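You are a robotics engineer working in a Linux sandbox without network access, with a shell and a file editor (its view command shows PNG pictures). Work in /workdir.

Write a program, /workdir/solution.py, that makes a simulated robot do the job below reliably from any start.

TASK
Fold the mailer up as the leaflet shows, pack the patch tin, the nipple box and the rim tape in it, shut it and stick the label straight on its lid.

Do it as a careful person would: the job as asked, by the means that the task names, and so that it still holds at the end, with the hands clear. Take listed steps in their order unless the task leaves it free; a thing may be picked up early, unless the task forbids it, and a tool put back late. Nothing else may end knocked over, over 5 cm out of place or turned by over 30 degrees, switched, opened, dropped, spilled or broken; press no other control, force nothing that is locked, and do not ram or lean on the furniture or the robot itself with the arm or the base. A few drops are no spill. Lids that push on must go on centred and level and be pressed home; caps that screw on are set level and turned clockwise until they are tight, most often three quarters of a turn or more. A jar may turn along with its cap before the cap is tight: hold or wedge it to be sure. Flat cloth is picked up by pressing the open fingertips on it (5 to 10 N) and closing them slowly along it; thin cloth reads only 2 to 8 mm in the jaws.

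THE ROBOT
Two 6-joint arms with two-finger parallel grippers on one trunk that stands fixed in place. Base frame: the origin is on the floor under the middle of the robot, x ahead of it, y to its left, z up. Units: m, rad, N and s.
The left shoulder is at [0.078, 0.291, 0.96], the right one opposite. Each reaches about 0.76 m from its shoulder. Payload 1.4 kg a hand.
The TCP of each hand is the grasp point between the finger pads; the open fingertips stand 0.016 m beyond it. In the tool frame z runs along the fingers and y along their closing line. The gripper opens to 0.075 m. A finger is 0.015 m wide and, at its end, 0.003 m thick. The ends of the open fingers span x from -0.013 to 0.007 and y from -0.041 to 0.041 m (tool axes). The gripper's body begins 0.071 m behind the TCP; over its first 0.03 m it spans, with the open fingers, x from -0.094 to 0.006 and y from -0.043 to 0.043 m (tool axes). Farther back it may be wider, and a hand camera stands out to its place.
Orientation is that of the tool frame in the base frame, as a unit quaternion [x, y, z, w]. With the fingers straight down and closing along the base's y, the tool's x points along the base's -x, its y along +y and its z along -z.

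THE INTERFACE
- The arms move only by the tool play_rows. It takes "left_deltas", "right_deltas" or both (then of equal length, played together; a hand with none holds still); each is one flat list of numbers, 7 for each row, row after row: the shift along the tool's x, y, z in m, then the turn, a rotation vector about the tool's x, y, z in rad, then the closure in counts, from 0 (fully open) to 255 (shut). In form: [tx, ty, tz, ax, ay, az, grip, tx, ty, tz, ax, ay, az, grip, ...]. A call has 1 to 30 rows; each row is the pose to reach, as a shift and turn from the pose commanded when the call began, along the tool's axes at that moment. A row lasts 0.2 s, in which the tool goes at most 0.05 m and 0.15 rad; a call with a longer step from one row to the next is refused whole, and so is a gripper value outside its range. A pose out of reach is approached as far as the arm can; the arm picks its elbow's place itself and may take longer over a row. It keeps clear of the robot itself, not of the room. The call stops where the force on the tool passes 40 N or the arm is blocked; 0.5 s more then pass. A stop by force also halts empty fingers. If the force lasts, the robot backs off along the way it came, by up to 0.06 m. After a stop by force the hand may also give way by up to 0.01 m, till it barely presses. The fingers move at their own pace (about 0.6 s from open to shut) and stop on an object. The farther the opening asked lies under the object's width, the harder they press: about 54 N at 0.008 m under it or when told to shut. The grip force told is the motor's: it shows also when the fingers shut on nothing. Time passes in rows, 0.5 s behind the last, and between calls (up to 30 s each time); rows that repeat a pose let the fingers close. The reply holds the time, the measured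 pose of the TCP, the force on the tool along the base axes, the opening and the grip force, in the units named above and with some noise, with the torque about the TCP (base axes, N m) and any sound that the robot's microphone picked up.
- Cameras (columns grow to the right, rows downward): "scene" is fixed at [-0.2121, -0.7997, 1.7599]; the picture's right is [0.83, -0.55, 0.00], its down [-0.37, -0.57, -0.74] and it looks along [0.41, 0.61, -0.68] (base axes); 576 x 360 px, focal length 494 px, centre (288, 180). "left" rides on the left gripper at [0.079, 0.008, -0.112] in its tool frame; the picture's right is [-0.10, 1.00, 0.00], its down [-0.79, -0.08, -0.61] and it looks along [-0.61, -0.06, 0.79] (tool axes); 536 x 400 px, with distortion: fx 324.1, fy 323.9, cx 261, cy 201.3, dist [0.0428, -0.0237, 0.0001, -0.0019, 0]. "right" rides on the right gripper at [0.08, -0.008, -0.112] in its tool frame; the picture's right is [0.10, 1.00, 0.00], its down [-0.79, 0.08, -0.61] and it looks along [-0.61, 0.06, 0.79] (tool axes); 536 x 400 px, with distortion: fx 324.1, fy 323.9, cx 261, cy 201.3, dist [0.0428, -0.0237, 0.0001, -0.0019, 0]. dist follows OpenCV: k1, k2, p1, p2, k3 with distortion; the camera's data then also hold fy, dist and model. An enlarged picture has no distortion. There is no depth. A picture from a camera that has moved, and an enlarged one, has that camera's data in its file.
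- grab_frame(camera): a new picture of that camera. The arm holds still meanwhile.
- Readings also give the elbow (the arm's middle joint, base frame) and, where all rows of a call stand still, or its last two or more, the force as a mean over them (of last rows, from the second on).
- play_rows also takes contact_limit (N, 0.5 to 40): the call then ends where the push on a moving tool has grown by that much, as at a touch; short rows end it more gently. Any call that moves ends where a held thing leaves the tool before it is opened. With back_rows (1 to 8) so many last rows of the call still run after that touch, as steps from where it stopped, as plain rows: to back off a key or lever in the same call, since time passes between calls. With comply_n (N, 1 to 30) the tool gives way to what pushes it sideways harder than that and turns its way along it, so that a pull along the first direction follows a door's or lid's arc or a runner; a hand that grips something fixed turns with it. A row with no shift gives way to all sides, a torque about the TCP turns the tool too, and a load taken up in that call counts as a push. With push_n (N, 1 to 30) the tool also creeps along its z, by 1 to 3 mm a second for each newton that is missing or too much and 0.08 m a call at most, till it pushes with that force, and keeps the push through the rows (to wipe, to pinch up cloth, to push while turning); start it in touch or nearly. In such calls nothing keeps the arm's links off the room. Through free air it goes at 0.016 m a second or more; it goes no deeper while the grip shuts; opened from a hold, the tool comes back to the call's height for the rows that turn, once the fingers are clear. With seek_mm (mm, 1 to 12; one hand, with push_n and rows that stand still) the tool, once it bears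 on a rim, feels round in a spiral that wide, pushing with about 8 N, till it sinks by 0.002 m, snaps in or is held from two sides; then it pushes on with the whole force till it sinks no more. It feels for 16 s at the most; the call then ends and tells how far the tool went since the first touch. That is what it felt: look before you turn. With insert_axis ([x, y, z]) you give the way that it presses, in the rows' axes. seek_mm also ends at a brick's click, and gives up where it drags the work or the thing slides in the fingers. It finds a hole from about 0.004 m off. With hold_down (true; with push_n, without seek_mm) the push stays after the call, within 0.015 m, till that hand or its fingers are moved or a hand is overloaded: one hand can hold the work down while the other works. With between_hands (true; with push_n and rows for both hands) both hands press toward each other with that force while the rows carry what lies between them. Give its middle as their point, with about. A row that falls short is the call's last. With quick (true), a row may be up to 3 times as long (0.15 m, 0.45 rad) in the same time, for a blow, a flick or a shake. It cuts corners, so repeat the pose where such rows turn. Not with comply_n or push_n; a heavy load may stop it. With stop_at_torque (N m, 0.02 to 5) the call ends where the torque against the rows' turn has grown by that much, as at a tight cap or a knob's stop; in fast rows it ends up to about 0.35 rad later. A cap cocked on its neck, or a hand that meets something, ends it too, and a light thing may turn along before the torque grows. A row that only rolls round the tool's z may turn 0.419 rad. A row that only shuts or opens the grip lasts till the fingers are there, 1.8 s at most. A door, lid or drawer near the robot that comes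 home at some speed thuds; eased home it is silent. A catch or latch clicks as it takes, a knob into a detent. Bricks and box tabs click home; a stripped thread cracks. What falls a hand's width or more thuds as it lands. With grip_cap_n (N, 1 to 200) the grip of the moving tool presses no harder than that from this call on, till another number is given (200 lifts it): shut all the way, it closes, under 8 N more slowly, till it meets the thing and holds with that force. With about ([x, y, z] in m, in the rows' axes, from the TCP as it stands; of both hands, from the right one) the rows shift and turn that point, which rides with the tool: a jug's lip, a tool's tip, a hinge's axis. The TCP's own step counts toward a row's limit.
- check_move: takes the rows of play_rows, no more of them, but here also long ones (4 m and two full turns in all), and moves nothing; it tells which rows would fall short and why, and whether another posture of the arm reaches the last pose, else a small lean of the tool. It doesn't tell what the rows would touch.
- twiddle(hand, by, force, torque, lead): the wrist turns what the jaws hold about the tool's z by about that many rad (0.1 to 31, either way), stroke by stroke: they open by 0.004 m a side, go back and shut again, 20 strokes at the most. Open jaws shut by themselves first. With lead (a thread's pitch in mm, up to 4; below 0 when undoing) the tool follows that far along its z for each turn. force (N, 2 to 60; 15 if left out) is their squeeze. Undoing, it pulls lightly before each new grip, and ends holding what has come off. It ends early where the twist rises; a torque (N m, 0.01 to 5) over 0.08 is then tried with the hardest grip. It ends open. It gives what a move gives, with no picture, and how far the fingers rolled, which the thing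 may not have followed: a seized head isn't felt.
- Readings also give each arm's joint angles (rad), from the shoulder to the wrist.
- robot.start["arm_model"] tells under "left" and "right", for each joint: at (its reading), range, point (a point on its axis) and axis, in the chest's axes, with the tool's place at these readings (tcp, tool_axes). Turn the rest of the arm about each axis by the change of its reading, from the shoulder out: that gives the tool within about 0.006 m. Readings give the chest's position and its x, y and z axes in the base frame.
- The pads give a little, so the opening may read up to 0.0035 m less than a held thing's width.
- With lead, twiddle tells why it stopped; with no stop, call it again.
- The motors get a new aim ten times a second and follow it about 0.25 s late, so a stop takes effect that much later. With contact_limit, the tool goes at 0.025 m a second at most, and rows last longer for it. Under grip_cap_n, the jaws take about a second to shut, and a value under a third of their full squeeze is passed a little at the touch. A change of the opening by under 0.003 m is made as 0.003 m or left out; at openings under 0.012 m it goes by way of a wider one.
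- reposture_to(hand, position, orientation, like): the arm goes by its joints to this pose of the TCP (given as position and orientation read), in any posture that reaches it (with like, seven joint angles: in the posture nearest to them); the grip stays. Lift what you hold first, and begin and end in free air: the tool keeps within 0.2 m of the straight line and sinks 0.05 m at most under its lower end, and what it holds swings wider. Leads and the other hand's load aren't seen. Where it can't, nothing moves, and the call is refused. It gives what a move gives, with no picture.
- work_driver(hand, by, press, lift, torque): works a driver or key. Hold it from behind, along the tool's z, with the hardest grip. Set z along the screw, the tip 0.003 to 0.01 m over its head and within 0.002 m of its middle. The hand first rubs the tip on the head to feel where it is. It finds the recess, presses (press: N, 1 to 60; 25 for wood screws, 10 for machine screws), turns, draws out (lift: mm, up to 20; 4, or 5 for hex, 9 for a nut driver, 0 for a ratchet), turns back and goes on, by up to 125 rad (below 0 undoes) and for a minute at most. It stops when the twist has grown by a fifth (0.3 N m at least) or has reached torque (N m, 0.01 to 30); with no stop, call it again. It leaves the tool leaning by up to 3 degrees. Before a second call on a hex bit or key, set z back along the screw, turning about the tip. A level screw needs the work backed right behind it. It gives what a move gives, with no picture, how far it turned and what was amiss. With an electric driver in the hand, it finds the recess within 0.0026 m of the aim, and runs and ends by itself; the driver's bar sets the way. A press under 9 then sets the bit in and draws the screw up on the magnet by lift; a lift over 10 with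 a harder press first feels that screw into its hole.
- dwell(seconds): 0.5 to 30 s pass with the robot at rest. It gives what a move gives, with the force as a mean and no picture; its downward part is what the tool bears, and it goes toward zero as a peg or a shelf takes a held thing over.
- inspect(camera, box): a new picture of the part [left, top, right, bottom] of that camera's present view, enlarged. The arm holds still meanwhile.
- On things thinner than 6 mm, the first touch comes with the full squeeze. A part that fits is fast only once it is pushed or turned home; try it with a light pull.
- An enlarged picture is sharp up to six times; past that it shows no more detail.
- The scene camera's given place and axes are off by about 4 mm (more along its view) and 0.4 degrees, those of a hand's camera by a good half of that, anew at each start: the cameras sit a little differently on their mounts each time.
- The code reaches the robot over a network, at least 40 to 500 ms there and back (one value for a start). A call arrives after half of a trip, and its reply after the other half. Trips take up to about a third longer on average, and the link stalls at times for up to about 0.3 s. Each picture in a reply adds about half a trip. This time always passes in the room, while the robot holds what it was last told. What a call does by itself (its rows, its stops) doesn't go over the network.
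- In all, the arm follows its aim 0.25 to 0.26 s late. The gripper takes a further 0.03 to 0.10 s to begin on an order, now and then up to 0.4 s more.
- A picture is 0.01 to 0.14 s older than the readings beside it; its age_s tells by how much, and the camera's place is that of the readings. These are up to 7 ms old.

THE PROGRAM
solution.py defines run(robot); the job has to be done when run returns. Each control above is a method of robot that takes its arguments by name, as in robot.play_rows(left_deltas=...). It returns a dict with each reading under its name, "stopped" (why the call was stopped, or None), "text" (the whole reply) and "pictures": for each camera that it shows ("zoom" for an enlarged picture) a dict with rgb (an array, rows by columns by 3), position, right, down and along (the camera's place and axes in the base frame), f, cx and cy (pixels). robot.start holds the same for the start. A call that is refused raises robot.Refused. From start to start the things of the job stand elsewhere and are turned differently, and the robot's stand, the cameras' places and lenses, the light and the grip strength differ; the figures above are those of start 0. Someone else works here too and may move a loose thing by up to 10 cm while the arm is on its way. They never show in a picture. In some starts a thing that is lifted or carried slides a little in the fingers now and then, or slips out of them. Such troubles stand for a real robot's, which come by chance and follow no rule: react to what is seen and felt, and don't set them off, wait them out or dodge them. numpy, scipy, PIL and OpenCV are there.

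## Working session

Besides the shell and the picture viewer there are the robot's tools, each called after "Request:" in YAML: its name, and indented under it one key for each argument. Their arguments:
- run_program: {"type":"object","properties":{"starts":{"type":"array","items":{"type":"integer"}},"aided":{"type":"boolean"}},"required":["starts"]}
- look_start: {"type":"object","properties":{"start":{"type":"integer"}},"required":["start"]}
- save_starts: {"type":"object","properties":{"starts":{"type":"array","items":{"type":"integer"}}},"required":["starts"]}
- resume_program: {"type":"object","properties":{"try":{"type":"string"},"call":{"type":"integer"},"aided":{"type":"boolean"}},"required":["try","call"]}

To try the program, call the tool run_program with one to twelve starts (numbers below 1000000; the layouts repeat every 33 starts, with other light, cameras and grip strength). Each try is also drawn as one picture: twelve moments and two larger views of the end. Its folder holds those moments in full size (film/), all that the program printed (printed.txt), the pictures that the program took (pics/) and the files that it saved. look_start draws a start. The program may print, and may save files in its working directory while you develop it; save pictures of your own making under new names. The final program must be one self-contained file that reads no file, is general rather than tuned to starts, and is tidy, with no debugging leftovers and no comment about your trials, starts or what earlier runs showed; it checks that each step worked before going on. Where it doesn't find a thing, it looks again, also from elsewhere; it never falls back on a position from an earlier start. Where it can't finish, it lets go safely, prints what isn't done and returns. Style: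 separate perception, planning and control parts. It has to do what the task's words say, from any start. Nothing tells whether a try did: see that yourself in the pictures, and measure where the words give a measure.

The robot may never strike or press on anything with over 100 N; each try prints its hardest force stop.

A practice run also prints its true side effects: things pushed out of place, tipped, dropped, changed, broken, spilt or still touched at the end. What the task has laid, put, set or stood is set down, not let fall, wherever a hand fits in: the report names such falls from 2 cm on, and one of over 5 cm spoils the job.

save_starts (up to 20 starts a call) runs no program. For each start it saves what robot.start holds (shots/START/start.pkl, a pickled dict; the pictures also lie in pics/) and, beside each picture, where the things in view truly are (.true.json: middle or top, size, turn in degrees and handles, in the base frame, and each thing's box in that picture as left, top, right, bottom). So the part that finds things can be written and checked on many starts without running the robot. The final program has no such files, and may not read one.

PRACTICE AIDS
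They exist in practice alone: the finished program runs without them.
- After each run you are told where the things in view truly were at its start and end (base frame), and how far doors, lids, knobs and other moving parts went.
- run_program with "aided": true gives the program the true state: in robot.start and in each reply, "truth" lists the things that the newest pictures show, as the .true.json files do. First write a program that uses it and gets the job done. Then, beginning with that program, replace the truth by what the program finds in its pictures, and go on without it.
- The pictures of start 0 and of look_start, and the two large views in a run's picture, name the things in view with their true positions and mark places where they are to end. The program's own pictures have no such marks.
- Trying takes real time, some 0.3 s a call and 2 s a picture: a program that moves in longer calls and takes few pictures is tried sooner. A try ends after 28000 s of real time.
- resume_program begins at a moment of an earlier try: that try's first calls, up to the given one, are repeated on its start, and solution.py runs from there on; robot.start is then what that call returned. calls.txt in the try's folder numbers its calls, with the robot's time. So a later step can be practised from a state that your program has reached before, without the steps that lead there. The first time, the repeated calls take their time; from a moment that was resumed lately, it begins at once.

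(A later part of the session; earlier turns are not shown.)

```bash
cd /workdir && cat p/d_space.py p/e_rig.py
```

```text
# ---------------------------------------------------------------- model of the free space

SHELF = np.array([0.145, 0.42, 0.85])


def stand_distance(P):
    """Clearance of points from the shelf that carries the arms, and from the mast on it."""
    beyond = vec(P[..., 0], np.abs(P[..., 1]), P[..., 2]) - SHELF
    return np.minimum(norm(beyond.clip(0)) + beyond.max(-1).clip(None, 0) - 0.019, norm(P[..., :2]) - 0.035)


def finger_distance(P, opening):
    """Rough signed distance of points in the tool frame from the fingers."""
    x, y, up = P[..., 0], np.abs(P[..., 1]) - opening / 2, 0.016 - P[..., 2]
    slant = np.minimum((-x - 0.0045 - up) * 0.71, (-x + 0.06 - 2.2 * up) * 0.41)
    outer = y - 0.003 - np.maximum(0.17 * up, 0.33 * up - 0.0045)
    return np.maximum.reduce([-up, up - 0.08, x - 0.0065, -x - 0.094, slant, 0.04 * up - y, outer])


def body_distance(P, opening):
    """Rough signed distance of points in the tool frame from the gripper's body, its motor and the camera."""
    x, y, z = P[..., 0], np.abs(P[..., 1]), P[..., 2]
    plate = np.maximum.reduce([np.abs(x + 0.044) - 0.05, y - np.maximum(0.043, opening / 2 + 0.024), np.abs(z + 0.075) - 0.013])
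    motor = np.maximum(np.hypot(x + 0.044, y) - 0.03, np.abs(z + 0.14) - 0.055)
    camera = np.maximum.reduce([np.abs(x - 0.042) - 0.057, y - 0.02, np.abs(z + 0.12) - 0.016])
    return np.minimum.reduce([plate, motor, camera])


def line_distance(P, a, b):
    """The least distance of the points from each line between a and b."""
    way = b - a
    length = dot(way, way)[..., None]
    ahead = way @ P.T - dot(way, a)[..., None]
    along = np.clip(ahead / length, 0, 1)
    squares = dot(P, P) - 2 * a @ P.T + dot(a, a)[..., None] + along * (along * length - 2 * ahead)
    return np.sqrt(squares.min(-1, initial=1.0).clip(0))


def hand_parts(opening):
    """Points on the hand's convex parts, in the tool frame: lower and upper fingers, plate, motor, camera."""
    half = opening / 2 / MM
    wide = max(43, half + 24)
    levels = [grid(xs, np.add(ys, half), [z]).T for xs, ys, z in (((-4.5, 6.5), (0, 3), 16), ((-29, 6.5), (1, 8), -12),
                                                                 ((-56, -25, 6.5), (2, 17), -40), ((-93, -44, 6.5), (3, 22), -54))]
    fingers = [np.vstack(part) * [1, side, 1] for part in (levels[:3], levels[2:]) for side in SIDES]
    plate = grid((-94, -60, -27, 6.5), (-wide, -wide / 2, 0, wide / 2, wide), (-62, -88)).T
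    angle, z = grid(np.arange(0, 360, 45), (-110, -135, -160, -190))
    camera = grid((-15, 25, 65, 99), (-20, 20), (-104, -136)).T
    return [part * MM for part in (*fingers, plate, vec(-44 + 30 * cosd(angle), 30 * sind(angle), z), camera)]


def arm_parts(arm, q, opening):
    """Points on the convex parts of a hand and its arm."""
    ball, T = unit(np.vstack([np.eye(3), -np.eye(3), grid(SIDES, SIDES, SIDES).T])), arm.true(q)
    parts = [apply(T, part) for part in hand_parts(opening)]
    for a, b, radius in zip(*arm.linkage.bones(q), BONE_RADII):
        spine = np.linspace(a, b, 2 + int(norm(b - a) / 0.035))
        parts += [np.vstack([c + radius * ball, d + radius * ball]) for c, d in zip(spine, spine[1:])]
    return parts


def arm_points(arm, q, opening):
    return np.unique(np.vstack(arm_parts(arm, q, opening)), axis=0)


class Space:
    """Tells how much clearance postures have from the table, the robot and the things that stand about."""

    def __init__(self, table):
        self.table, self.front = table, 0.0
        self.things = {}

    def fixed(self, without=()):
        return np.vstack([np.zeros((0, 3))] + [points for name, points in self.things.items() if name not in without])

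    def own_margin(self, arm, q, T, opening):
        """Clearance from the joints' limits, the table (but for the fingertips), the robot's stand and the upper arm."""
        local = np.vstack(hand_parts(opening))
        hand = apply(T, local)
        starts, ends = arm.linkage.bones(q)
        joints, shoulder, upper = ends[..., 2:, :], starts[..., :1, :], ends[..., :1, :] - starts[..., :1, :]
        along = (dot(hand - shoulder, upper) / dot(upper, upper)).clip(-0.2, 1)
        low = hand[..., 2] - self.table + np.interp(local[:, 2], [-0.04, -0.012, 0.016], [0, 0.01, 1])
        hand_room = np.minimum.reduce([low, stand_distance(hand), norm(hand - shoulder - along[..., None] * upper) - 0.056])
        joint_room = np.minimum(joints[..., 2] - self.table, stand_distance(joints)) - BONE_RADII[2:]
        return np.minimum.reduce([arm.linkage.room(q) * 0.12, hand_room.min(-1), joint_room.min(-1)])

    @staticmethod
    def hand_margin(T, opening, points, fingers=True):
        """Clearance of the hand from the points."""
        if not len(points):
            return np.full(T.shape[:-2], 1.0)
        local = apply(inv(T).astype(np.float32), points.astype(np.float32))
        distance = body_distance(local, opening)
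        return (np.minimum(distance, finger_distance(local, opening)) if fingers else distance).min(-1)

    def arm_margin(self, arm, q, T, opening, points, fingers=True):
        """Clearance of the hand and the arm from the points."""
        bones = line_distance(points, *arm.linkage.bones(q)) - BONE_RADII
        return np.minimum(self.hand_margin(T, opening, points, fingers), bones.min(-1))

    def margin(self, arm, T, opening, points, touched=None, other=None, q=None, spare=0.0):
        """The least of all clearances for each pose. The fingers may meet the points in `touched`;
        `other` are points on the other arm. The robot's own limits count as so much roomier as `spare` says."""
        shape = T.shape[:-2]
        T = T.reshape(-1, 4, 4)
        q = arm.solve(T) if q is None else q.reshape(-1, 6)
        result = self.own_margin(arm, q, T, opening) + spare
        for group, fingers, kept in ((other, True, 0.018 - spare), (points, True, 0.0), (touched, False, 0.0)):
            alive = np.flatnonzero(result > -0.004)
            for i in (np.array_split(alive, len(alive) // 200 + 1) if group is not None and len(alive) else ()):
                result[i] = np.minimum(result[i], self.arm_margin(arm, q[i], T[i], opening, group, fingers) - kept)
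        return result.reshape(shape)

    def route(self, arm, goal, opening, points, other):
        """Legs from the arm's aim to the goal posture: out of the narrows, through free air, and into the narrows."""
        def margin(q):
            T = arm.true(q)
            return np.minimum(self.margin(arm, T, opening, points, other=other, q=q, spare=0.012), place(T, TIP)[..., 2] - self.table)

        def stand_off(q):
            if margin(q) > 0.028:
                return q
            ways = unit(grid(*[(-1, -0.4, 0, 0.4, 1)] * 2, (0, 0.4, 1)).T)
            tracks = arm.solve(pose(ways[:, None] * np.linspace(0.01, 0.07, 7)[:, None]) @ arm.true(q))
            room = margin(tracks).clip(None, 0.028)
            best = np.argmax(room.sum(1) + 3 * room.min(1) + 2 * room[:, -1])
            return tracks[best, room[best].argmax()]

        def clear(wanted, *stations):
            return margin(np.vstack([np.linspace(a, b, 2 + int(np.abs(b - a).max() / 0.05)) for a, b in zip(stations, stations[1:])])).min() > wanted

        start, end, random = stand_off(arm.aim_q), stand_off(goal), np.random.default_rng(0)
        for wanted in np.minimum((0.022, 0.012), margin(np.array([start, end])).min() - 0.003):
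            if clear(wanted, start, end):
                return [start], [end], [goal]
            for count, shares in ((150, (0.5,)), (400, (0.1, 0.9))):
                scale = np.linspace(0.25, 1.5, count)[:, None, None]
                stray = scale * (random.normal(size=(count, len(shares), 6)) * [0.06, 0.06, 0.04, 0.25, 0.25, 0.25] + [0, 0, 0.08, 0, 0, 0])
                middle = arm.true(start + np.array(shares)[:, None] * (end - start))
                q = arm.solve(pose(middle[..., :3, 3] + stray[..., :3], rot(stray[..., 3:]) @ middle[..., :3, :3]))
                for stations in q[margin(q).min(1) > wanted][:40]:
                    if clear(wanted, start, *stations, end):
                        return [start], [*stations, end], [goal]
        raise Trouble(f"the {arm.side} hand finds no free way to {np.round(arm.true(goal)[:3, 3], 3)}")

# ---------------------------------------------------------------- control

ROW = 0.2


class Stopped(Trouble):
    """A move ended early, against something."""


class Rig:
    """Moves both arms along paths of true hand poses."""

    def __init__(self, robot):
        self.robot = robot
        self.left, self.right = self.arms = [Arm(side, robot.start) for side in ("left", "right")]
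        self.sounds = []

    def other(self, arm):
        return self.right if arm is self.left else self.left

    def take(self, reply):
        for arm in self.arms:
            arm.read(reply)
        self.sounds += [sound for line in reply["text"].splitlines() if line.startswith("heard:") for sound in line[6:].split(",")]
        return reply["stopped"] or ("out of reach" if "short by" in reply["text"] else None)

    @staticmethod
    def paced(arm, stations, speed, spin):
        """Rows of motor angles from the first station through the others, at an even pace."""
        q = np.vstack(stations)
        q = np.vstack([np.linspace(a, b, 1 + int(np.abs(b - a).max() / 0.04), endpoint=False) for a, b in zip(q, q[1:])] + [q[-1]])
        T = arm.linkage.forward(q)[0]
        distance, angle = gap(T[:-1], T[1:])
        cost = np.maximum.reduce([distance / speed, angle / spin, np.abs(np.diff(q, axis=0)).max(1) / 0.9, 0 * angle + 1e-6])
        clock = np.r_[0, np.cumsum(cost)]
        ticks = np.linspace(0, clock[-1], 1 + int(np.ceil(clock[-1] / ROW)))[1:]
        return np.stack([np.interp(ticks, clock, joint) for joint in q.T], 1)

    def play(self, tracks, openings=None, **options):
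        """Plays rows of motor angles for one arm or both; tells whether that ended at a touch that was looked for."""
        count = max(len(track) for track in tracks.values())
        for first in range(0, count, 30):
            rows, index = {}, np.arange(first, min(count, first + 30))
            for arm, track in tracks.items():
                q = np.asarray(track)[np.minimum(index, len(track) - 1)]
                opening = np.atleast_1d((openings or {}).get(arm, arm.opening))
                opening = np.clip(opening[np.minimum(index, len(opening) - 1)], 0, OPEN)
                steps = untwist(inv(arm.linkage.forward(arm.aim_q)[0]) @ arm.linkage.forward(q)[0])
                rows[arm.side + "_deltas"] = np.c_[steps, 255 * (1 - opening / OPEN)].ravel().tolist()
                arm.aim_q, arm.opening = q[-1], float(opening[-1])
                arm.trail += list(q)
            stopped = self.take(self.robot.play_rows(**rows, **options))
            if stopped:
                for arm in tracks:
                    arm.aim_q = arm.q
                    del arm.trail[len(arm.trail) - len(index) + np.abs(np.array(arm.trail[-len(index):]) - arm.q).max(1).argmin():]
                if "contact_limit" in options:
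                    return True
                raise Stopped(stopped)
        return False

    def rows(self, arm, stations, speed=0.08, spin=0.6):
        """Rows that take the hand along straight lines through the poses."""
        T = np.concatenate([arm.aim[None], np.reshape(stations, (-1, 4, 4))])
        distance, angle = gap(T[:-1], T[1:])
        counts = 1 + np.maximum(distance / 0.015, angle / 0.08).astype(int)
        q = arm.solve(np.concatenate([blend(a, b, np.arange(1, n + 1) / n) for a, b, n in zip(T, T[1:], counts)]))
        if arm.linkage.room(q[-1]) < -0.1 or arm.linkage.room(q).min() < -0.15:
            raise Trouble(f"the {arm.side} hand cannot reach {np.round(T[-1, :3, 3], 3)}")
        return self.paced(arm, [arm.aim_q, q], speed, spin)

    def move(self, arm, *stations, speed=0.08, spin=0.6, opening=None, **options):
        rows = self.rows(arm, np.concatenate([np.reshape(T, (-1, 4, 4)) for T in stations]), speed, spin)
        return self.play({arm: rows}, None if opening is None else {arm: opening}, **options)

    def trim(self, arm, T, within=0.001):
        """Makes up for what the soft joints leave between the hand and the pose; gives that allowance."""
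        for _ in range(3):
            miss = arm.solve(T) - arm.q
            if norm(place(arm.at, TIP) - place(T, TIP)) < within and gap(arm.at, T)[1] < 0.02:
                break
            self.play({arm: [arm.aim_q + 0.8 * miss]})
        return arm.aim @ inv(T)

    def swing(self, arm, legs, opening=None):
        """Goes by the joints along a route's legs, fast only on the middle one; the fingers move on that one too."""
        rows, openings, arm.trail = [arm.aim_q], [], [arm.aim_q]
        for leg, speed, width in zip(legs, (0.06, 0.2, 0.05), (None, opening, opening)):
            if np.abs(np.array(leg) - rows[-1]).max() > 1e-6 or leg is legs[1]:
                rows += list(self.paced(arm, [rows[-1], *leg], speed, 0.68))
                openings += [arm.opening if width is None else width] * (len(rows) - 1 - len(openings))
        self.play({arm: rows[1:]}, {arm: openings})

    def retreat(self, arm, length=0.06):
        """Goes back by so much along the way that the hand came."""
        if arm.trail:
            way = np.array(arm.trail[::-1])
            far = np.flatnonzero(gap(arm.true(way), arm.at)[0] > length)
            self.play({arm: self.paced(arm, [arm.aim_q, way[:far[0] + 1 if len(far) else None]], 0.06, 0.5)})

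    def grip(self, arm, opening, **options):
        return self.play({arm: [arm.aim_q]}, {arm: opening}, **options)

    def wait(self, seconds):
        self.take(self.robot.dwell(seconds=seconds))
```

```bash
cd /workdir && cat p/f_see.py p/g_eyes.py p/h_plan.py
```

```text
# ---------------------------------------------------------------- perception: pictures and the mailer's edges

class View:
    """A picture and its camera."""

    def __init__(self, picture):
        self.rgb = np.asarray(picture["rgb"])
        u, _, vt = np.linalg.svd(np.stack([picture["right"], picture["down"], picture["along"]], 1))
        self.T = pose(picture["position"], u @ vt)
        self.f = np.array([picture["f"], picture.get("fy", picture["f"])])
        self.centre = np.array([picture["cx"], picture["cy"]]) - 0.5
        self.dist = np.array(picture.get("dist", np.zeros(5)), float)
        self.size = np.array(self.rgb.shape[1::-1])
        self.tan = cv2.GaussianBlur(self.rgb[..., 0].astype(np.float32) - self.rgb[..., 2], (0, 0), 0.7)
        self.hidden = np.zeros(self.rgb.shape[:2], np.uint8)
        self.doubt = np.r_[[0.001] * 3, [0.003] * 3]

    def project(self, P, T=None):
        T = self.T if T is None else T
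        Q = (P - T[:3, 3]) @ T[:3, :3]
        x, y = np.moveaxis(Q[..., :2] / np.maximum(Q[..., 2:], 1e-3), -1, 0)
        k1, k2, p1, p2, k3 = self.dist
        r2 = np.minimum(x * x + y * y, 1.6)
        grow = 1 + r2 * (k1 + r2 * (k2 + r2 * k3))
        return vec(x * grow + 2 * p1 * x * y + p2 * (r2 + 2 * x * x), y * grow + p1 * (r2 + 2 * y * y) + 2 * p2 * x * y) * self.f + self.centre

    def rays(self, pixels):
        K = np.array([[self.f[0], 0, self.centre[0]], [0, self.f[1], self.centre[1]], [0, 0, 1]])
        flat = cv2.undistortPoints(np.reshape(pixels, (-1, 1, 2)).astype(float), K, self.dist)[:, 0]
        return (vec(*flat.T, 1) @ self.T[:3, :3].T).reshape(np.shape(pixels)[:-1] + (3,))

    def at_height(self, pixels, z):
        rays = self.rays(pixels)
        return self.T[:3, 3] + rays * (z - self.T[2, 3]) / rays[..., 2:]

    def hide(self, parts, spare=0.004):
        """Marks where convex things stand in the way."""
        for part in parts:
            depth = (part - self.T[:3, 3]) @ self.T[:3, 2]
            if (depth > 0.02).sum() > 2:
                hull = cv2.convexHull(np.clip(self.project(part[depth > 0.02]), -4000, 4000).astype(np.int32))
                cv2.fillConvexPoly(self.hidden, hull, 1)
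                cv2.polylines(self.hidden, [hull], True, 1, int(np.clip(2 * spare * self.f[0] / depth.max(), 1, 60)))

    def shows(self, pixels):
        return ((pixels > 2) & (pixels < self.size - 3)).all(-1) & (sample(self.hidden, pixels, cv2.INTER_NEAREST) == 0)


def sample(image, pixels, how=cv2.INTER_LINEAR):
    count = int(np.prod(pixels.shape[:-1]))
    rows = np.zeros((count // 1024 + 1, 1024, 2), np.float32)
    rows.reshape(-1, 2)[:count] = np.clip(pixels.reshape(-1, 2), -1e4, 1e4)
    values = cv2.remap(image, rows, None, how, borderMode=cv2.BORDER_REPLICATE)
    return values.reshape((-1,) + image.shape[2:])[:count].reshape(pixels.shape[:-1] + image.shape[2:])


def trace_rims():
    """Samples of all panels' rims: panel, point and outward way in its frame, and the crease there (-1: a cut)."""
    names, rims = list(PANELS), []
    for index, (name, panel) in enumerate(PANELS.items()):
        points, ways = rim_points(panel.shape, 0.005)
        outward = ways[:, ::-1] * [1, -1]
        if name == "base":
            for flip in grid(SIDES, SIDES).T:
                slot = rim_points(SLOT * flip, 0.005)
                points, outward = np.vstack([points, slot[0]]), np.vstack([outward, slot[1][:, ::-1] * [1, -1] * flip.prod()])
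        points, outward, crease = panel.lift(points), panel.lift(outward), np.full(len(points), -1)
        for other, neighbour in PANELS.items():
            if other == panel.parent or neighbour.parent == name:
                beyond = apply(inv(neighbour.flat) @ panel.flat, points + 0.5 * MM * outward)[:, [0, 2]]
                crease[inside(neighbour.shape, beyond)] = CREASES.index(name if other == panel.parent else other)
        rims.append((np.full(len(points), names.index(name)), points, outward, crease))
    return [np.concatenate(column) for column in zip(*rims)]


def lineage(name):
    return [name] + lineage(PANELS[name].parent) if name != "base" else []


RIM_PANEL, RIM_POINT, RIM_OUTWARD, RIM_CREASE = trace_rims()
TURNS_WITH = np.array([[crease in lineage(name) for crease in CREASES] for name in PANELS])


class Edges:
    """The mailer's edges as a camera at T should see them."""

    def __init__(self, mailer, view, T, panels=None):
        frames = np.array(list(mailer.frames().values()))
        eye = place(inv(frames), T[:3, 3])
        folded = np.r_[[abs(mailer[name]) > 25 for name in CREASES], True]
        keep = folded[RIM_CREASE]
        if panels is not None:
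            keep &= np.isin(RIM_PANEL, panels)
        index = np.flatnonzero(keep)
        panel = RIM_PANEL[index]
        local = RIM_POINT[index] + EY * np.sign(eye[panel, 1:2]) * CARD / 2
        P, outward = place(frames[panel], local), place(frames[panel], local + MM * RIM_OUTWARD[index])
        along = place(frames[panel], local + MM * np.cross(EY, RIM_OUTWARD[index]))
        pixels = view.project(P, T)
        way = unit(view.project(along, T) - pixels)
        normal = way[:, ::-1] * [1, -1]
        spread = dot(normal, view.project(outward, T) - pixels)
        scale = view.f[0] * MM / norm(P - T[:3, 3])
        seen = view.shows(pixels) & ((P - T[:3, 3]) @ T[:3, 2] > 0.03) & (np.abs(spread) > 0.06 * scale)
        for i, other in enumerate(PANELS.values()):
            rel = apply(inv(frames[i]), outward)
            ray = unit(eye[i] - rel)
            for face in SIDES:
                reach = (face * CARD / 2 - rel[:, 1]) / np.where(np.abs(ray[:, 1]) < 1e-6, 1e-6, ray[:, 1])
                test = np.flatnonzero(seen & (panel != i) & (reach > 0.3 * MM) & (reach < norm(eye[i] - rel)))
                seen[test] = ~inside(other.shape, (rel + reach[:, None] * ray)[test][:, [0, 2]])
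        self.frames, self.panel, self.cut = frames, panel[seen], RIM_CREASE[index][seen] < 0
        self.P, self.pixels, self.normal, self.scale = P[seen], pixels[seen], (normal * np.sign(spread)[:, None])[seen], scale[seen]

    def strengths(self, view, offsets):
        """How much the picture looks like the card's end at these pixel offsets across each edge."""
        def tan(step):
            return sample(view.tan, self.pixels[:, None] + (offsets + step)[..., None] * self.normal[:, None])

        within, beyond = tan(-1.0), tan(1.0)
        drop = (within - beyond) / (np.maximum(np.maximum(within, beyond), 0) + 25)
        strength = np.maximum(drop, -drop * np.where(self.cut, 0.3, 0.8)[:, None]) * np.clip((within - 8) / 12, 0, 1)
        return strength * view.shows(self.pixels[:, None] + offsets[..., None] * self.normal[:, None])

    def match(self, view, reach):
        """The likeliest true place of each edge within reach (px), and a weight for it."""
        offsets = np.linspace(-1, 1, 2 * int(np.clip(2 * reach.max(initial=1), 6, 40)) + 1) * (reach[:, None] + 1)
        strength = self.strengths(view, offsets)
        best = np.clip(np.argmax(strength * np.exp(-0.4 * (offsets / reach[:, None]) ** 2), 1), 1, offsets.shape[1] - 2)
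        row = np.arange(len(best))
        a, b, c = (strength[row, best + k] for k in (-1, 0, 1))
        fine = np.clip(0.5 * (a - c) / (a - 2 * b + c - 1e-6), -1, 1) * (offsets[:, 1] - offsets[:, 0])
        return offsets[row, best] + fine, np.clip((b - 0.05) / 0.15, 0, 1) * np.where(self.cut, 1, 0.3)

    def score(self, view, slack):
        """How well the picture bears these edges out; each that is missing counts against them."""
        offsets = np.linspace(-1, 1, 7) * np.maximum(1, slack / MM * self.scale)[:, None]
        strength = self.strengths(view, offsets) * (1 - 0.3 * np.linspace(-1, 1, 7) ** 2)
        return float(((np.minimum(strength.max(1, initial=0), 0.3) - 0.08) * np.where(self.cut, 1, 0.5)).sum())


def moved(mailer, x):
    """The mailer shifted by x[:2], turned by x[2] and folded further by the rest (all angles in rad)."""
    T = shift(*x[:2]) @ mailer.T @ turn(EZ, np.degrees(x[2]))
    return Mailer(T, {name: mailer[name] + np.degrees(change) for name, change in zip(CREASES, x[3:])})


class Fit:
    """Fits the mailer's pose and angles, and small errors of the cameras, to the edges in the views."""

    def __init__(self, guess, views, doubt, reaches=(6, 4, 3, 2, 1.5, 1.2, 1.2), cameras=None):
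        count = 3 + len(CREASES)
        prior = 1 / np.concatenate([doubt] + [view.doubt for view in views]) ** 2
        x = np.zeros(len(prior))
        if cameras is not None:
            x[count:] = cameras
        for reach in reaches:
            mailer = moved(guess, x[:count])
            J, miss, weight, soft, panel = (np.concatenate(part) for part in zip(*[
                self.rows(mailer, view, x, count + 6 * i, reach) for i, view in enumerate(views)]))
            step = np.zeros(len(x))
            for _ in range(3):
                trust = weight / (1 + ((miss - J @ step) / soft) ** 2) ** 2
                self.information = (J.T * trust) @ J
                step = np.linalg.solve(self.information + np.diag(prior), J.T @ (trust * miss) - prior * x)
            x += step
        self.mailer, self.cameras = moved(guess, x[:count]), x[count:].reshape(-1, 6)
        self.doubt = np.sqrt(np.diag(np.linalg.inv(self.information + np.diag(prior))))[:count]
        good = (weight > 0) & (np.abs(miss - J @ step) < 1.5 * soft)
        self.expected, self.found = (np.bincount(panel[which], minlength=len(PANELS)) for which in (slice(None), good))

    @staticmethod
    def rows(mailer, view, x, column, reach):
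        T = view.T @ twist(x[column:column + 6])
        edges = Edges(mailer, view, T)
        P = edges.P
        miss, weight = edges.match(view, np.maximum(reach * edges.scale, 1.5))
        pull = np.stack([dot(view.project(P + 1e-5 * way, T) - edges.pixels, edges.normal) for way in np.eye(3)], 1) / 1e-5
        J = np.zeros((len(P), len(x)))
        J[:, :2], J[:, 2] = pull[:, :2], np.cross(P - mailer.T[:3, 3], pull)[:, 2]
        levers = np.cross(edges.frames[1:, :3, 2], P[:, None] - edges.frames[1:, :3, 3])
        J[:, 3:3 + len(CREASES)] = dot(levers, pull[:, None]) * TURNS_WITH[edges.panel]
        J[:, column:column + 6] = -np.c_[pull @ T[:3, :3], np.cross(P - T[:3, 3], pull) @ T[:3, :3]]
        noise = np.hypot(0.5, 0.6 * edges.scale)
        return J, miss, weight / noise ** 2, np.maximum(0.6, 0.55 * reach * edges.scale), edges.panel


def doubts(shift_by=1e-6, turn_by=1e-4, fold_by=1e-4, folds=None):
    """Standard doubt of the mailer's place (m), heading and angles (degrees), in the order that Fit takes."""
    return np.r_[shift_by, shift_by, np.radians([turn_by] + [(folds or {}).get(name, fold_by) for name in CREASES])]


def likeliest_place(guess, views, span, swing):
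    """The mailer at the place within this span (m) and swing (degrees) where blurred views bear its edges out best."""
    steps = np.arange(-span, span + 0.001, 0.008)
    x, y, angle = grid(steps, steps, np.arange(-swing, swing + 1, 3.0))
    places, total = shift(x, y) @ guess.T @ turn(EZ, angle), 0
    for view in views:
        edges = Edges(guess, view, view.T)
        some = np.flatnonzero(edges.cut)[::4]
        if len(some):
            soft = cv2.GaussianBlur(view.tan, (0, 0), 3 * np.median(edges.scale))
            pixels, step = view.project(apply(places @ inv(guess.T), edges.P[some])), 4 * (edges.normal * edges.scale[:, None])[some]
            within, beyond = sample(soft, pixels - step), sample(soft, pixels + step)
            total = total + (np.clip((within - beyond) / (np.maximum(within, beyond).clip(0) + 25), 0, 0.3) * view.shows(pixels)).sum(1)
    return guess.bent({}, places[np.argmax(total)])


class Track:
    """The mailer as the views show it. `worked` are the creases whose angles were guessed only roughly."""

    def __init__(self, guess, views, worked=(), span=0.024, swing=9):
        self.views = views
        self.fit = max((self.fitted(start) for start in (guess, likeliest_place(guess, views, span, swing))), key=self.worth)
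        for name in CREASES:
            if kind(name) != "top" and (name in worked or self.share([name]) < 0.45):
                self.scan(name, 0.5 if name in worked else 2.5)
        self.mailer = self.fit.mailer.bent({name: max(0.0, self.fit.mailer[name]) for name in CREASES if PANELS[name].parent == "base"})

    def fitted(self, mailer):
        return Fit(mailer, self.views, doubts(0.005, 2, 3), (7, 5, 3, 2, 1.5, 1.2))

    def score(self, mailer, slack):
        return sum(Edges(mailer, view, view.T @ twist(error)).score(view, slack) for view, error in zip(self.views, self.fit.cameras))

    def worth(self, fit):
        return sum(Edges(fit.mailer, view, view.T @ twist(error)).score(view, 0.0015) for view, error in zip(self.views, fit.cameras))

    def share(self, names):
        """How much of these panels' edges was found where it should be."""
        index = [list(PANELS).index(name) for name in names]
        return (self.fit.found[index].sum() + 5) / (self.fit.expected[index].sum() + 5)

    def scan(self, name, lead):
        """Tries a crease at all angles, and takes another one if that is better by the lead."""
        mailer, creases = self.fit.mailer, [name] + [("top", name[1])] * (kind(name) == "inner")
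        angles = np.arange(-24 * (PANELS[name].parent != "base"), 200 if len(creases) > 1 else 130, 4.0) / len(creases)
        shapes = [mailer.bent(dict.fromkeys(creases, angle)) for angle in angles]
        scores = np.array([self.score(shape, 0.003) for shape in shapes]) - 0.02 * np.abs(angles - mailer[name])
        for index in np.argsort(-scores)[:2]:
            if abs(angles[index] - self.fit.mailer[name]) > 3:
                other = self.fitted(shapes[index])
                if self.worth(other) > self.worth(self.fit) + lead + 0.02 * (abs(angles[index] - mailer[name]) - abs(self.fit.mailer[name] - mailer[name])):
                    self.fit = other


def sight_blank(view, blank, rough):
    """A camera's pose in the flat blank's frame and the root of that measurement's weight, or None."""
    view.doubt = np.r_[[0.02] * 3, [0.06] * 3]
    leads = grid((-0.05, 0, 0.05), (-0.05, 0, 0.05)).T if rough else [(0, 0)]
    fits = [Fit(blank, [view], doubts(), (20, 14, 9, 6, 4, 2.5, 1.5, 1.2), np.r_[0, 0, 0, lead, 0]) for lead in leads]
    fit = max(fits, key=lambda fit: fit.found.sum())
    if fit.found.sum() < max(60, 0.5 * fit.expected.sum()):
        return None
    spread = 2 * np.linalg.inv(fit.information[-6:, -6:] + np.eye(6)) + np.diag([0.0003 ** 2] * 3 + [0.0012 ** 2] * 3)
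    return inv(blank.T) @ view.T @ twist(fit.cameras[0]), np.linalg.cholesky(np.linalg.inv(spread)).T


# The corners of the open fingers that stand out most in a hand's own picture (tool frame).
TIP_CORNERS = np.array([[5.7, 38.75, 15.5], [5.7, -38.75, 15.5]]) * MM


def sight_fingertips(view, mount):
    """Pixels of the open fingertips; nan where one does not stand out from its background."""
    tips = []
    for guess in view.project(TIP_CORNERS, mount):
        pixels = guess + np.stack(np.meshgrid(np.arange(-22, 22, 0.25), np.arange(-22, 30, 0.25)), -1)
        light = cv2.GaussianBlur(sample(view.rgb.max(2).astype(np.float32), pixels), (0, 0), 2)
        dark, bright = np.percentile(light[-20:], 10), np.percentile(light[:100], 30)
        _, labels = cv2.connectedComponents((light < (dark + bright) / 2).astype(np.uint8))
        finger = pixels[labels == np.bincount(labels[-1], labels[-1] > 0).argmax()]
        top = finger[finger[:, 1] < finger[:, 1].min() + 3]
        sharp = bright > 2 * dark + 15 and np.ptp(top[:, 0]) < 9 and top[:, 1].min() > guess[1] - 20
        tips.append([top[:, 0].mean(), top[:, 1].min()] if sharp else [np.nan, np.nan])
    return np.array(tips)


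def find_blank(view, table):
    """Rough poses of the flat blank in a wide view, the likeliest first, each with its score."""
    cell, low = 0.006, np.array([-0.15, -0.75])
    points = vec(*np.meshgrid(low[0] + cell * np.arange(220), low[1] + cell * np.arange(250), indexing="ij"), table + CARD)
    pixels = view.project(points)
    r, g, b = np.moveaxis(sample(view.rgb, pixels).astype(np.float32) + 8, -1, 0)
    known = view.shows(pixels) & (np.maximum(r, g) > 70)
    warmth = (r - b) / r
    split = np.mean(np.percentile(warmth[known], (30, 93)))
    card = (np.clip((warmth - split) / 0.06, -1, 1) * known).astype(np.float32)
    cells = vec(*np.meshgrid(*[cell * np.arange(-57, 58)] * 2, indexing="ij"), 0)
    blank = np.any([inside(panel.shape, apply(inv(panel.flat), cells)[..., [0, 2]]) for panel in PANELS.values()], 0).astype(np.uint8)
    ring = cv2.dilate(blank, np.ones((7, 7))) - blank
    pattern = (blank / blank.sum() - ring / ring.sum()).astype(np.float32)
    found = []
    for angle in np.arange(0, 360, 3.0):
        fit = cv2.matchTemplate(card, cv2.warpAffine(pattern, cv2.getRotationMatrix2D((57, 57), angle, 1), (115, 115)), cv2.TM_CCORR)
        _, score, _, (j, i) = cv2.minMaxLoc(fit)
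        found.append((score, shift(*(low + cell * np.array([i + 57, j + 57])), table + CARD / 2) @ turn(EZ, angle)))
    return sorted(found, key=lambda pair: -pair[0])


def adjust(arms, sightings, fingertips, blank):
    """Fits the arms' errors and the blank's place to the sightings of the blank and of the fingertips."""
    n = len(ERROR_MEAN)

    def placed(x):
        return shift(*x[:2]) @ blank @ turn(EZ, np.degrees(x[2]))

    def misses(x):
        out = [x[-3:] / 0.05]
        for i, arm in enumerate(arms):
            errors = x[i * n:(i + 1) * n]
            out.append((errors - arm.usual_errors()) / ERROR_SPREAD)
            if sightings[arm]:
                views, seen, weights = zip(*sightings[arm])
                cameras = arm.camera(np.array([view.q for view in views]), errors)
                out.append((np.array(weights) @ untwist(inv(placed(x[-3:]) @ np.array(seen)) @ cameras)[..., None]).ravel())
                tips = views[0].project(TIP_CORNERS, arm.mount @ twist(errors[6:12]))
                out.append(np.nan_to_num(tips - fingertips[arm]).ravel() / 0.6)
        return np.concatenate(out)

    x, left_over = settle(misses, np.r_[arms[0].errors, arms[1].errors, 0, 0, 0], 3.0)
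    for i, arm in enumerate(arms):
        arm.errors = x[i * n:(i + 1) * n]
    return placed(x[-3:]), np.sqrt(np.mean(left_over ** 2))


class Eyes:
    """Takes pictures and gives each its camera's true pose and a mask of the arms."""

    def __init__(self, rig):
        self.rig = rig
        self.wide = View(rig.robot.start["pictures"]["scene"])
        self.scene_error = np.eye(4)
        self.scene_doubt = np.r_[0.004, 0.004, 0.008, [0.007] * 3]
        for arm in rig.arms:
            view = View(rig.robot.start["pictures"].get(arm.side) or self.grab(arm.side))
            arm.mount = inv(arm.linkage.forward(arm.q)[0]) @ view.T

    def grab(self, camera):
        return self.rig.robot.grab_frame(camera=camera)["pictures"][camera]

    def zoom(self, camera, pixels, size):
        """An enlarged picture of the part around these pixels."""
        low, high = pixels.min(0), pixels.max(0)
        half = size * np.clip(((high - low) / size).max() / 2, 0.085, 0.5)
        middle = np.clip((low + high) / 2, half, size - half)
        box = [int(round(value)) for value in (*(middle - half), *(middle + half))]
        return self.rig.robot.inspect(camera=camera, box=box)["pictures"]["zoom"]

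    def scene(self, points=None, spare=0.02):
        """The scene camera's picture, enlarged round the points if there are any."""
        if points is None:
            view = View(self.grab("scene"))
        else:
            around = (points[:, None] + spare * np.vstack([np.eye(3), -np.eye(3)])).reshape(-1, 3)
            view = View(self.zoom("scene", self.wide.project(around, self.scene_error @ self.wide.T), self.wide.size))
        view.T, view.doubt = self.scene_error @ view.T, self.scene_doubt
        for arm in self.rig.arms:
            view.hide(arm_parts(arm, arm.q, arm.width), 0.008)
        return view

    def hand(self, arm):
        view, other = View(self.grab(arm.side)), self.rig.other(arm)
        view.q = arm.linkage.inverse(view.T @ inv(arm.mount))
        view.T = arm.camera(view.q)
        view.hide([apply(arm.true(view.q), part) for part in hand_parts(arm.width)[:5]])
        view.hide(arm_parts(other, other.q, other.width), 0.008)
        return view


# ---------------------------------------------------------------- planning

def leaning(lean, toward, roll):
    """Tool orientations whose wrist leans from the vertical toward a heading, with the camera's side toward another."""
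    up = vec(sind(lean) * cosd(toward), sind(lean) * sind(toward), cosd(lean))
    tilt = rot(unit(np.cross(EZ, up)) * np.radians(lean)[..., None])
    return tilt @ axes(-EZ, vec(cosd(roll), sind(roll), 0))


def hiding(arm, T, eye, points):
    """The share of the points that the arm hides from the eye, for each of its poses."""
    starts, ends = arm.linkage.bones(arm.solve(T))
    spine = np.concatenate([np.linspace(starts, ends, 5, axis=2).reshape(len(T), -1, 3), apply(T, grid((-0.05, 0.03), [0], (-0.1, -0.04)).T)], 1)
    return (norm(np.cross(spine[:, :, None] - eye, unit(points - eye))) < 0.055).any(1).mean(1)


def rest_pose(arm, eye, points):
    """A pose high up on the arm's own side in which it hides the least of these points from the eye."""
    x, y, lean = grid((0.2, 0.26, 0.32), (0.2, 0.3, 0.4, 0.5), (0, 30))
    z, home = 0.99 + lean * 0.002, np.degrees(np.arctan2(arm.linkage.foot[1] - y * arm.sign, arm.linkage.foot[0] - x))
    T = pose(vec(x, y * arm.sign, z), leaning(lean, home, home))
    return T[np.argmin(hiding(arm, T, eye, points) + 9 * (arm.linkage.room(arm.solve(T)) < 0.08) + 0.2 * norm(vec(x - 0.24, y - 0.36, z - 0.99)))]


def watch_pose(space, arm, eye, mailer):
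    """A pose at the mailer's side from which the hand sees it, out of the way of the other hand and of the eye."""
    x, y, z, lean, roll = grid((-0.15, -0.1, -0.05, 0), (0.19, 0.23, 0.27), (0.17, 0.21, 0.25), (0, 12, 24, 36), (-20, 0, 20))
    away, middle = np.degrees(np.arctan2(arm.sign * y, x - 0.01)), place(mailer.T, [0, 0.01, 0.05])
    T = pose(mailer.T[:3, 3] + vec(x, arm.sign * y, z), leaning(lean, away, away + roll))
    points, sight = mailer.points()[::4], place(inv(T), middle) - arm.mount[:3, 3]
    tight = np.maximum(0.025 - space.margin(arm, T, OPEN, np.vstack([space.fixed(), points])), 0)
    cost = 3 * hiding(arm, T, eye, points[::4]) + 3 * norm(unit(sight) - unit([-0.43, 0, 0.9])) + norm(sight) + np.abs(x + 0.07)
    return T[np.argmin(cost + 100 * tight + 10 * (0.13 - arm.sign * T[:, 1, 3]).clip(0))]


def viewpoints(arm, target, distances):
    """Hand poses from which its camera looks down at the target."""
    lean, toward, roll, distance = grid((10, 25, 40, 55), np.arange(0, 360, 30), np.arange(0, 360, 30), distances)
    R = leaning(lean, toward, roll)
    sight = R @ unit([-0.5, 0, 0.87])
    return pose(target - sight * distance[:, None] - R @ arm.mount[:3, 3], R)[sight[:, 2] < -0.72]


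def survey_poses(space, arm, blank, other, count):
    """Poses as unlike as may be from which a hand sees the flat blank, in the order of a short tour."""
    T = viewpoints(arm, place(blank, [0, 0.03, 0]), (0.27, 0.33))
    hand = apply(T, np.vstack(hand_parts(OPEN)))
    T = T[(hand[..., 2].min(1) > space.table + 0.11) & (hand[..., 0].max(1) < 0.64)]
    T = T[space.margin(arm, T, OPEN, space.fixed(), other=other) > 0.025]
    q = arm.solve(T)
    apart = norm((q[:, None] - q[None]) * [1, 1, 1, 1.2, 1.5, 0.6])
    chosen = [int(norm(q - arm.aim_q).argmin())]
    while len(chosen) < count:
        chosen.append(int(apart[chosen].min(0).argmax()))
    tours = [[chosen[0], *order] for order in itertools.permutations(chosen[1:])]
    return T[min(tours, key=lambda tour: np.abs(np.diff(q[tour + chosen[:1]], axis=0)).max(1).sum())]
```

```bash
cd /workdir && sed -n 1,260p p/i_strokes.py
```

```text
class Strokes:
    """Candidates for one piece of work by one hand: the same stations, each with its stage of the work,
    the opening and the mailer's shape there, but with other hand poses."""

    def __init__(self, touched, cost=0.0):
        self.touched, self.cost = touched, cost
        self.stations = []

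    def add(self, stage, T, opening, shape):
        self.stations.append((stage, T, opening, shape))

    def clearances(self, space, arm, other, floor):
        """Each candidate's least clearance; one that falls under the floor is not followed further."""
        least = np.where(self.cost + np.zeros(len(self.stations[0][1])) < 1, 1.0, -1.0)
        for _, T, opening, shape in self.stations[::4] + self.stations[2::4] + self.stations[1::2]:
            alive = least > floor
            least[~alive] -= 0.001
            if alive.any():
                touched, card = shape.parted(self.touched)
                points = np.vstack([space.fixed(), card[card[:, 2] > space.table + 0.005]])
                least[alive] = np.minimum(least[alive], space.margin(arm, T[alive], opening, points, touched, other))
        return least


class Stroke:
    """The candidate that was picked."""

    def __init__(self, arm, strokes, index, room, worth):
        self.arm, self.room, self.worth, self.panel, self.hold = arm, room, worth, strokes.touched[0], None
        self.stages, poses, self.openings, self.shapes = zip(*strokes.stations)
        self.poses = np.array([T[index] for T in poses])

    def __getitem__(self, stage):
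        return self.poses[[name == stage for name in self.stages]]

    def shapes_in(self, stage):
        return [shape for name, shape in zip(self.stages, self.shapes) if name == stage]

    def opening(self, stage):
        return self.openings[self.stages.index(stage)]

    def swept(self, stage=None):
        """Points that the arm passes, in all stages or in one."""
        stations = zip(self.stages, self.arm.solve(self.poses), self.openings)
        return thinned(np.vstack([arm_points(self.arm, q, opening) for name, q, opening in stations if stage in (None, name)]), 0.02)


def search(space, arm, make, bounds, other=None):
    """The stroke with the most room for its cost that `make` gives for values within the bounds.
    `other` are the points that the other arm takes up, if it is at work."""
    random, (low, high) = np.random.default_rng(0), np.array(bounds, float).T
    x, floor = random.uniform(low, high, (700, len(low))), -0.004
    for spread in (0.12, 0.06, 0.03, 0.0):
        strokes = make(*x.T)
        room = strokes.clearances(space, arm, other, floor)
        worth = np.minimum(room, 0.016) - strokes.cost + np.minimum(room - 0.006, 0) * 3
        order = np.argsort(-worth)
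        stroke, floor = Stroke(arm, strokes, order[0], room[order[0]], worth[order[0]]), max(floor, min(room[order[:6]].min() - 0.002, 0.006))
        stroke.x, stroke.strokes, stroke.index = x[order[0]], strokes, order[0]
        if room.max() < -0.045:
            break
        x = x[np.tile(order[:6], 20)]
        x[6:] = np.clip(x[6:] + spread * (high - low) * random.normal(size=x[6:].shape), low, high)
    return stroke


def course(mailer, *changes, step=12):
    """The shapes on the mailer's way through the changes of its angles."""
    shapes = [mailer]
    for change in changes:
        start = shapes[-1]
        count = int(np.ceil(max(abs(value - start[name]) for name, value in change.items()) / step))
        shapes += [start.bent({name: start[name] + (value - start[name]) * k / count for name, value in change.items()})
                   for k in range(1, count + 1)]
    return shapes


def thinned(points, cell):
    return points[np.unique(np.round(points / cell).astype(int), axis=0, return_index=True)[1]]


def clasp(x, z, slant, flip):
    """The tool in a panel's frame, with the tips at (x, z) on both faces; it comes in over the free end,
    slanted toward the panel's z by so many degrees. The sign of `flip` tells which way round it is."""
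    back = vec(cosd(slant), 0, sind(slant))
    R = axes(-back, np.where(flip < 0, -1, 1)[..., None] * np.cross(back, EY))
    return pose(vec(x, 0, z) - R @ TIP, R)


def prod(x, y, tilt, aside, z, slant, flip):
    """The tool in a crease's frame, closing across the crease. A point at the fingers' ends, `aside` of their middle,
    is at (x, y, z), and the tool stands like a panel that is folded by `tilt`."""
    return shift(x, y, 0) @ turn(EZ, tilt) @ shift(5.5 * MM * np.abs(sind(slant)), -aside, 0) @ clasp(0, z, slant, flip)


def tilted(mailer, right, back, roll):
    """Tool orientations that lean by so many degrees to the mailer's right and back."""
    return mailer.T[:3, :3] @ leaning(np.hypot(right, back), np.degrees(np.arctan2(back, right)), roll)


def free_edge(name):
    return 69 * MM if kind(name) == "inner" else PANELS[name].length


def pinches(mailer, name, lift, z, slant, flip):
    """One fingertip stands by the crease of a lying panel, the other at its free edge, and the hand rolls over the first."""
    length = free_edge(name) * cosd(mailer[name])
    span = min(OPEN, length + 3 * MM)
    level, C = 90 - np.degrees(CARD / span), mailer.crease(name)
    strokes = Strokes([name], np.abs(slant) * 0.0004 + np.abs(z) * 0.02 + (name == "front") * (np.abs(z) < 0.026))
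    stations = [("in", 0.006, 0.02 + free_edge(name) * sind(mailer[name] + 12), 0), ("down", 0.006, 0, 0), ("down", 0, 0, 0)]
    stations += [("roll", 0, 0, roll) for roll in np.linspace(0, lift, 5)] + [("out", 0.006, 0.04, lift)]
    for stage, x, y, roll in stations:
        T = C @ prod(length - span + x, CARD / 2 + y, level + roll, span / 2, z, slant, flip)
        strokes.add(stage, T, span, mailer.bent({name: mailer[name] + roll}))
    return strokes


def turnings(mailer, name, ahead, there, back, along, slant, flip, depth=0.022):
    """The jaws go over a panel's cut edge (so far along it), shut, lead the card through the shapes `there` and `back`,
    and leave. They come in turned `ahead` of the panel, so that its edge lies on one finger and its face under the other."""
    index = np.flatnonzero((RIM_PANEL == list(PANELS).index(name)) & (RIM_CREASE < 0))
    index = index[(along * (len(index) - 1)).astype(int)]
    rim, outward, way = RIM_POINT[index][:, [0, 2]], RIM_OUTWARD[index][:, [0, 2]], vec(cosd(slant), sind(slant))
    tips = rim - depth * way
    pad = [tips + up * way + across * way[:, ::-1] * [1, -1] for up in (-0.004, 0.6 * depth) for across in (-0.008, 0.008)]
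    good = (dot(way, outward) > 0.45) & inside(PANELS[name].shape, np.array(pad)).all(0) & (tips[:, 0] > 0.018)
    strokes, grip, edge = Strokes([name], 1.0 * ~good), clasp(*tips.T, slant, flip), rim[:, 0]
    opening = 0.018 + depth * np.tan(np.radians(abs(ahead))) if ahead else 0.03
    T = mailer.frame(name) @ shift(edge) @ turn(EZ, ahead) @ shift(-edge, (edge - tips[:, 0]) * np.tan(np.radians(ahead)) / 2) @ grip
    strokes.add("in", T @ shift(z=-depth - 0.015), opening, mailer)
    strokes.add("over", T, opening, mailer)
    for stage, shape in [("there", shape) for shape in there] + [("back", shape) for shape in back]:
        T = shape.frame(name) @ grip
        strokes.add(stage, T, CARD, shape)
    strokes.add("open", T, 0.036, shape)
    strokes.add("out", T @ shift(z=-depth - 0.015), 0.036, shape)
    return strokes


def against(F, outline, T, opening=0.0):
    """The poses T, shifted square to a panel till a finger just touches its outer face;
    also the fingers' points in the panel's frame, with a height of -1 where they are beside it."""
    up, side, share = grid(np.arange(0, 0.06, 0.004), SIDES, (0, 0.5, 1))
    across = side * (opening / 2 + 0.003 + np.maximum(0.17 * up, 0.33 * up - 0.0045))
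    local = apply(inv(F) @ T, vec(0.0065 - share * (0.011 + up), across, TIP[2] - up))
    local[..., 1] = np.where(inside(outline, local[..., [0, 2]]), local[..., 1], -1)
    depth = np.maximum(local[..., 1].max(-1), -0.003) + CARD / 2
    return pose(-depth[:, None] * F[..., :3, 1]) @ T, local - (depth[:, None, None] - CARD / 2) * EY


def sweeps(shapes, name, reaches, z, *leans, foot=None):
    """The shut fingers go behind a panel, push on its outer face through the shapes and let it spring back.
    The leans are the tool's (to the right, to the back, roll) at first, and their change on the way. Where it leans over
    the panel, the fingers bear on the free edge. Where the panel stands on a wall that could give way, they slide down
    to that wall's `foot`, which draws the wall shut."""
    first, change, length = np.array(leans[:3]), np.array(leans[3:]), PANELS[name].length
    strokes = Strokes([name], norm(change.T) * 0.00003 + (name == "front") * (np.abs(z) < 0.026))
    stations = [("there", *pair) for pair in zip(np.linspace(0, 1, len(shapes)), shapes)]
    stations += [("back", *station[1:]) for station in stations[-2::-1] if station[2][name] > sprung(shapes[-1][name]) - 22]
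    for stage, share, shape in stations:
        F, R, reach = shape.frame(name), tilted(shape, *(first + share * change)), np.interp(share, (0, 0.6, 1), reaches)
        back = -R[..., 2] @ F[:3, :3]
        ahead = np.degrees(np.arctan2(back[:, 1], back[:, 0])).clip(0) * (foot is None)
        strokes.cost = strokes.cost + 0.00003 * ahead + (ahead > 70)
        if foot is not None:
            height = np.interp(shape[name], (0, 65, 125), (0.012, 0.02, 0.004)) if stage == "there" else 0.005
            z = foot - np.sign(foot) * (height + np.abs(R[:, 2, :2]) @ [0.0055, 0.003])
        F = F @ shift(length) @ turn(EZ, ahead) @ shift(-length)
        T, fingers = against(F, PANELS[name].shape, pose(place(F, vec(reach, 0, z)) - R @ TIP, R))
        if foot is not None and stage == "there":
            above = np.abs(fingers[..., 2] - z[:, None])
            lever = np.where(fingers[..., 1] > -0.002 - 0.1 * above, above / fingers[..., 0].clip(0.005), 0).max(1)
            strokes.cost = strokes.cost + 0.02 * (lever * max(-cosd(shape[name]), 0.4) - 0.25).clip(0)
        if not share:
            under = pose(-0.009 * F[:, :3, 1]) @ T
            strokes.add("in", pose((length - reach + 0.012) * F[:, :3, 0]) @ under, 0.0, shape)
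            strokes.add("under", under, 0.0, shape)
        strokes.add(stage, T, 0.0, shape)
    return strokes


def rolled(side, outer, over):
    """The angles of a side wall whose top and inner wall are bent over by so much together."""
    return {("outer", side): outer, ("top", side): over / 2, ("inner", side): over / 2}


def tipped(mailer, side, angle=7):
    """The mailer raised at one side, about the other side's lower edge."""
    edge = shift(-side * PANELS["base"].length)
    changes = {("outer", -side): max(angle, mailer["outer", -side]), ("outer", side): -3}
    return mailer.bent(changes, mailer.T @ edge @ turn(EY, -side * angle) @ inv(edge))


def outer_face(mailer, C, name, reach):
    """Where a panel's outer face is, so far from its crease, in the cross-section that a crease's frame C has."""
    return place(inv(C) @ mailer.frame(name), [reach, -CARD / 2, 0])[:2]


def rolls(mailer, side, z, slant, flip):
    """The shut fingers go under the side panel, lift the inner wall and carry it over the outer wall. On the way they open,
    so that one comes to stand behind the outer wall; then they go down to the tabs and close the two walls on each other.
    A side panel that lies on the table is first raised by tipping the mailer."""
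    name, C = ("inner", side), mailer.crease(("outer", side))
    strokes = Strokes([name] + [(part, side) for part in ("top", "outer", "front ear", "back ear")], np.abs(slant) * 0.0001 + np.abs(z) * 0.05)
    raised, bent = mailer["outer", side], mailer["top", side] + mailer[name]

    def add(stage, corner, tilt, opening, aside, shape):
        strokes.add(stage, C @ prod(*corner, tilt, aside, z, slant, flip), opening, shape)

    def face(shape, reach):
        return outer_face(shape, C, name, reach)

    if raised < 25:
        start = tipped(mailer, side) if face(mailer, free_edge(name))[1] < 0.025 else mailer
        edge = face(start, free_edge(name))
        add("in", (edge[0] + 0.012, 0.008), 52, 0.0, 0.003, start)
        add("under", (edge[0] - 0.3 * edge[1] - 0.012, 0.008), 52, 0.0, 0.003, start)
    for outer, over in ((14, 8), (22, 22), (32, 38), (45, 52), (58, 62), (70, 70), (80, 80), (87, 95)):
        over = max(over, min(bent, 110))
        shape, tilt, opening = mailer.bent(rolled(side, outer, over)), np.interp(outer, (30, 70), (52, 62)), np.interp(outer, (45, 68), (0, 0.05))
        way = max(outer + over, tilt + 10)
        corner = face(shape, free_edge(name)) - 0.036 * vec(cosd(way), sind(way))
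        if outer > min(raised, 80) - 13:
            if not strokes.stations:
                add("in", corner + 0.045 * vec(cosd(tilt), sind(tilt)), tilt, opening, opening / 2 + 0.003, mailer)
            add("lift" if outer < 20 else "over", corner, tilt, opening, opening / 2 + 0.003, shape)
    for over, reach, tilt in ((115, 0.034, 64), (135, 0.038, 70), (148, 0.048, 80), (156, 0.065, 89), (178, 0.06, 90)):
        shape = mailer.bent(rolled(side, 90, over))
        corner = face(shape, reach)
        opening = (CARD / 2 - corner[0]) / sind(tilt)
        add("over" if over < 170 else "home", corner, tilt, opening, opening / 2, shape)
    strokes.add("out", shift(z=0.075) @ strokes.stations[-1][1], 0.024, shape)
    return strokes


def crimps(mailer, name, angle, z, slant, flip):
    """The open jaws come from the side, behind a wing. One finger pushes it forward and over, till the other stands
    behind the lid; then they close the wing on the lid as far as the angle."""
    C, strokes = mailer.crease(name), Strokes([name, "lid", "flap"], np.abs(z) * 0.1)
    for fold in (-12, *np.arange(15, 126, 22), 143, angle):
        shape = mailer.bent({name: max(mailer[name] + fold * (fold < 0), fold)})
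        if fold < 0 or fold > mailer[name]:
            x, y = outer_face(shape, C, name, 0.043)
            opening = y + CARD / 2 if fold > 130 else 0.058
            T = C @ prod(x, y, 0, opening / 2 + 0.003 * (shape[name] < 90), z, slant, flip)
            if fold < 0:
                strokes.add("in", T @ shift(z=-0.04), opening, mailer)
            strokes.add("over", T, opening, shape if fold > 0 else mailer)
    strokes.add("out", T @ shift(z=-0.085), 0.058, mailer.bent({name: sprung(angle) - 3}))
    return strokes


def tucks(mailer, z, slant, flip):
    """One fingertip leads the creased flap down and the lid with it; the other comes to bear on the lid, and together they
    bend the flap till it passes behind the front wall. Then the first lets go and the second pushes the lid shut."""
    C, strokes = mailer.crease("lid"), Strokes(["lid", "flap"], np.abs(z) * 0.2 + np.abs(slant) * 0.0002)
    for lid, flap, tilt in ((0, 0, 0), (12, 68, 0), (20, 80, 0), (29, 96, 0), (36, 111, 2), (48, 113, 12), (63, 110, 25)):
```

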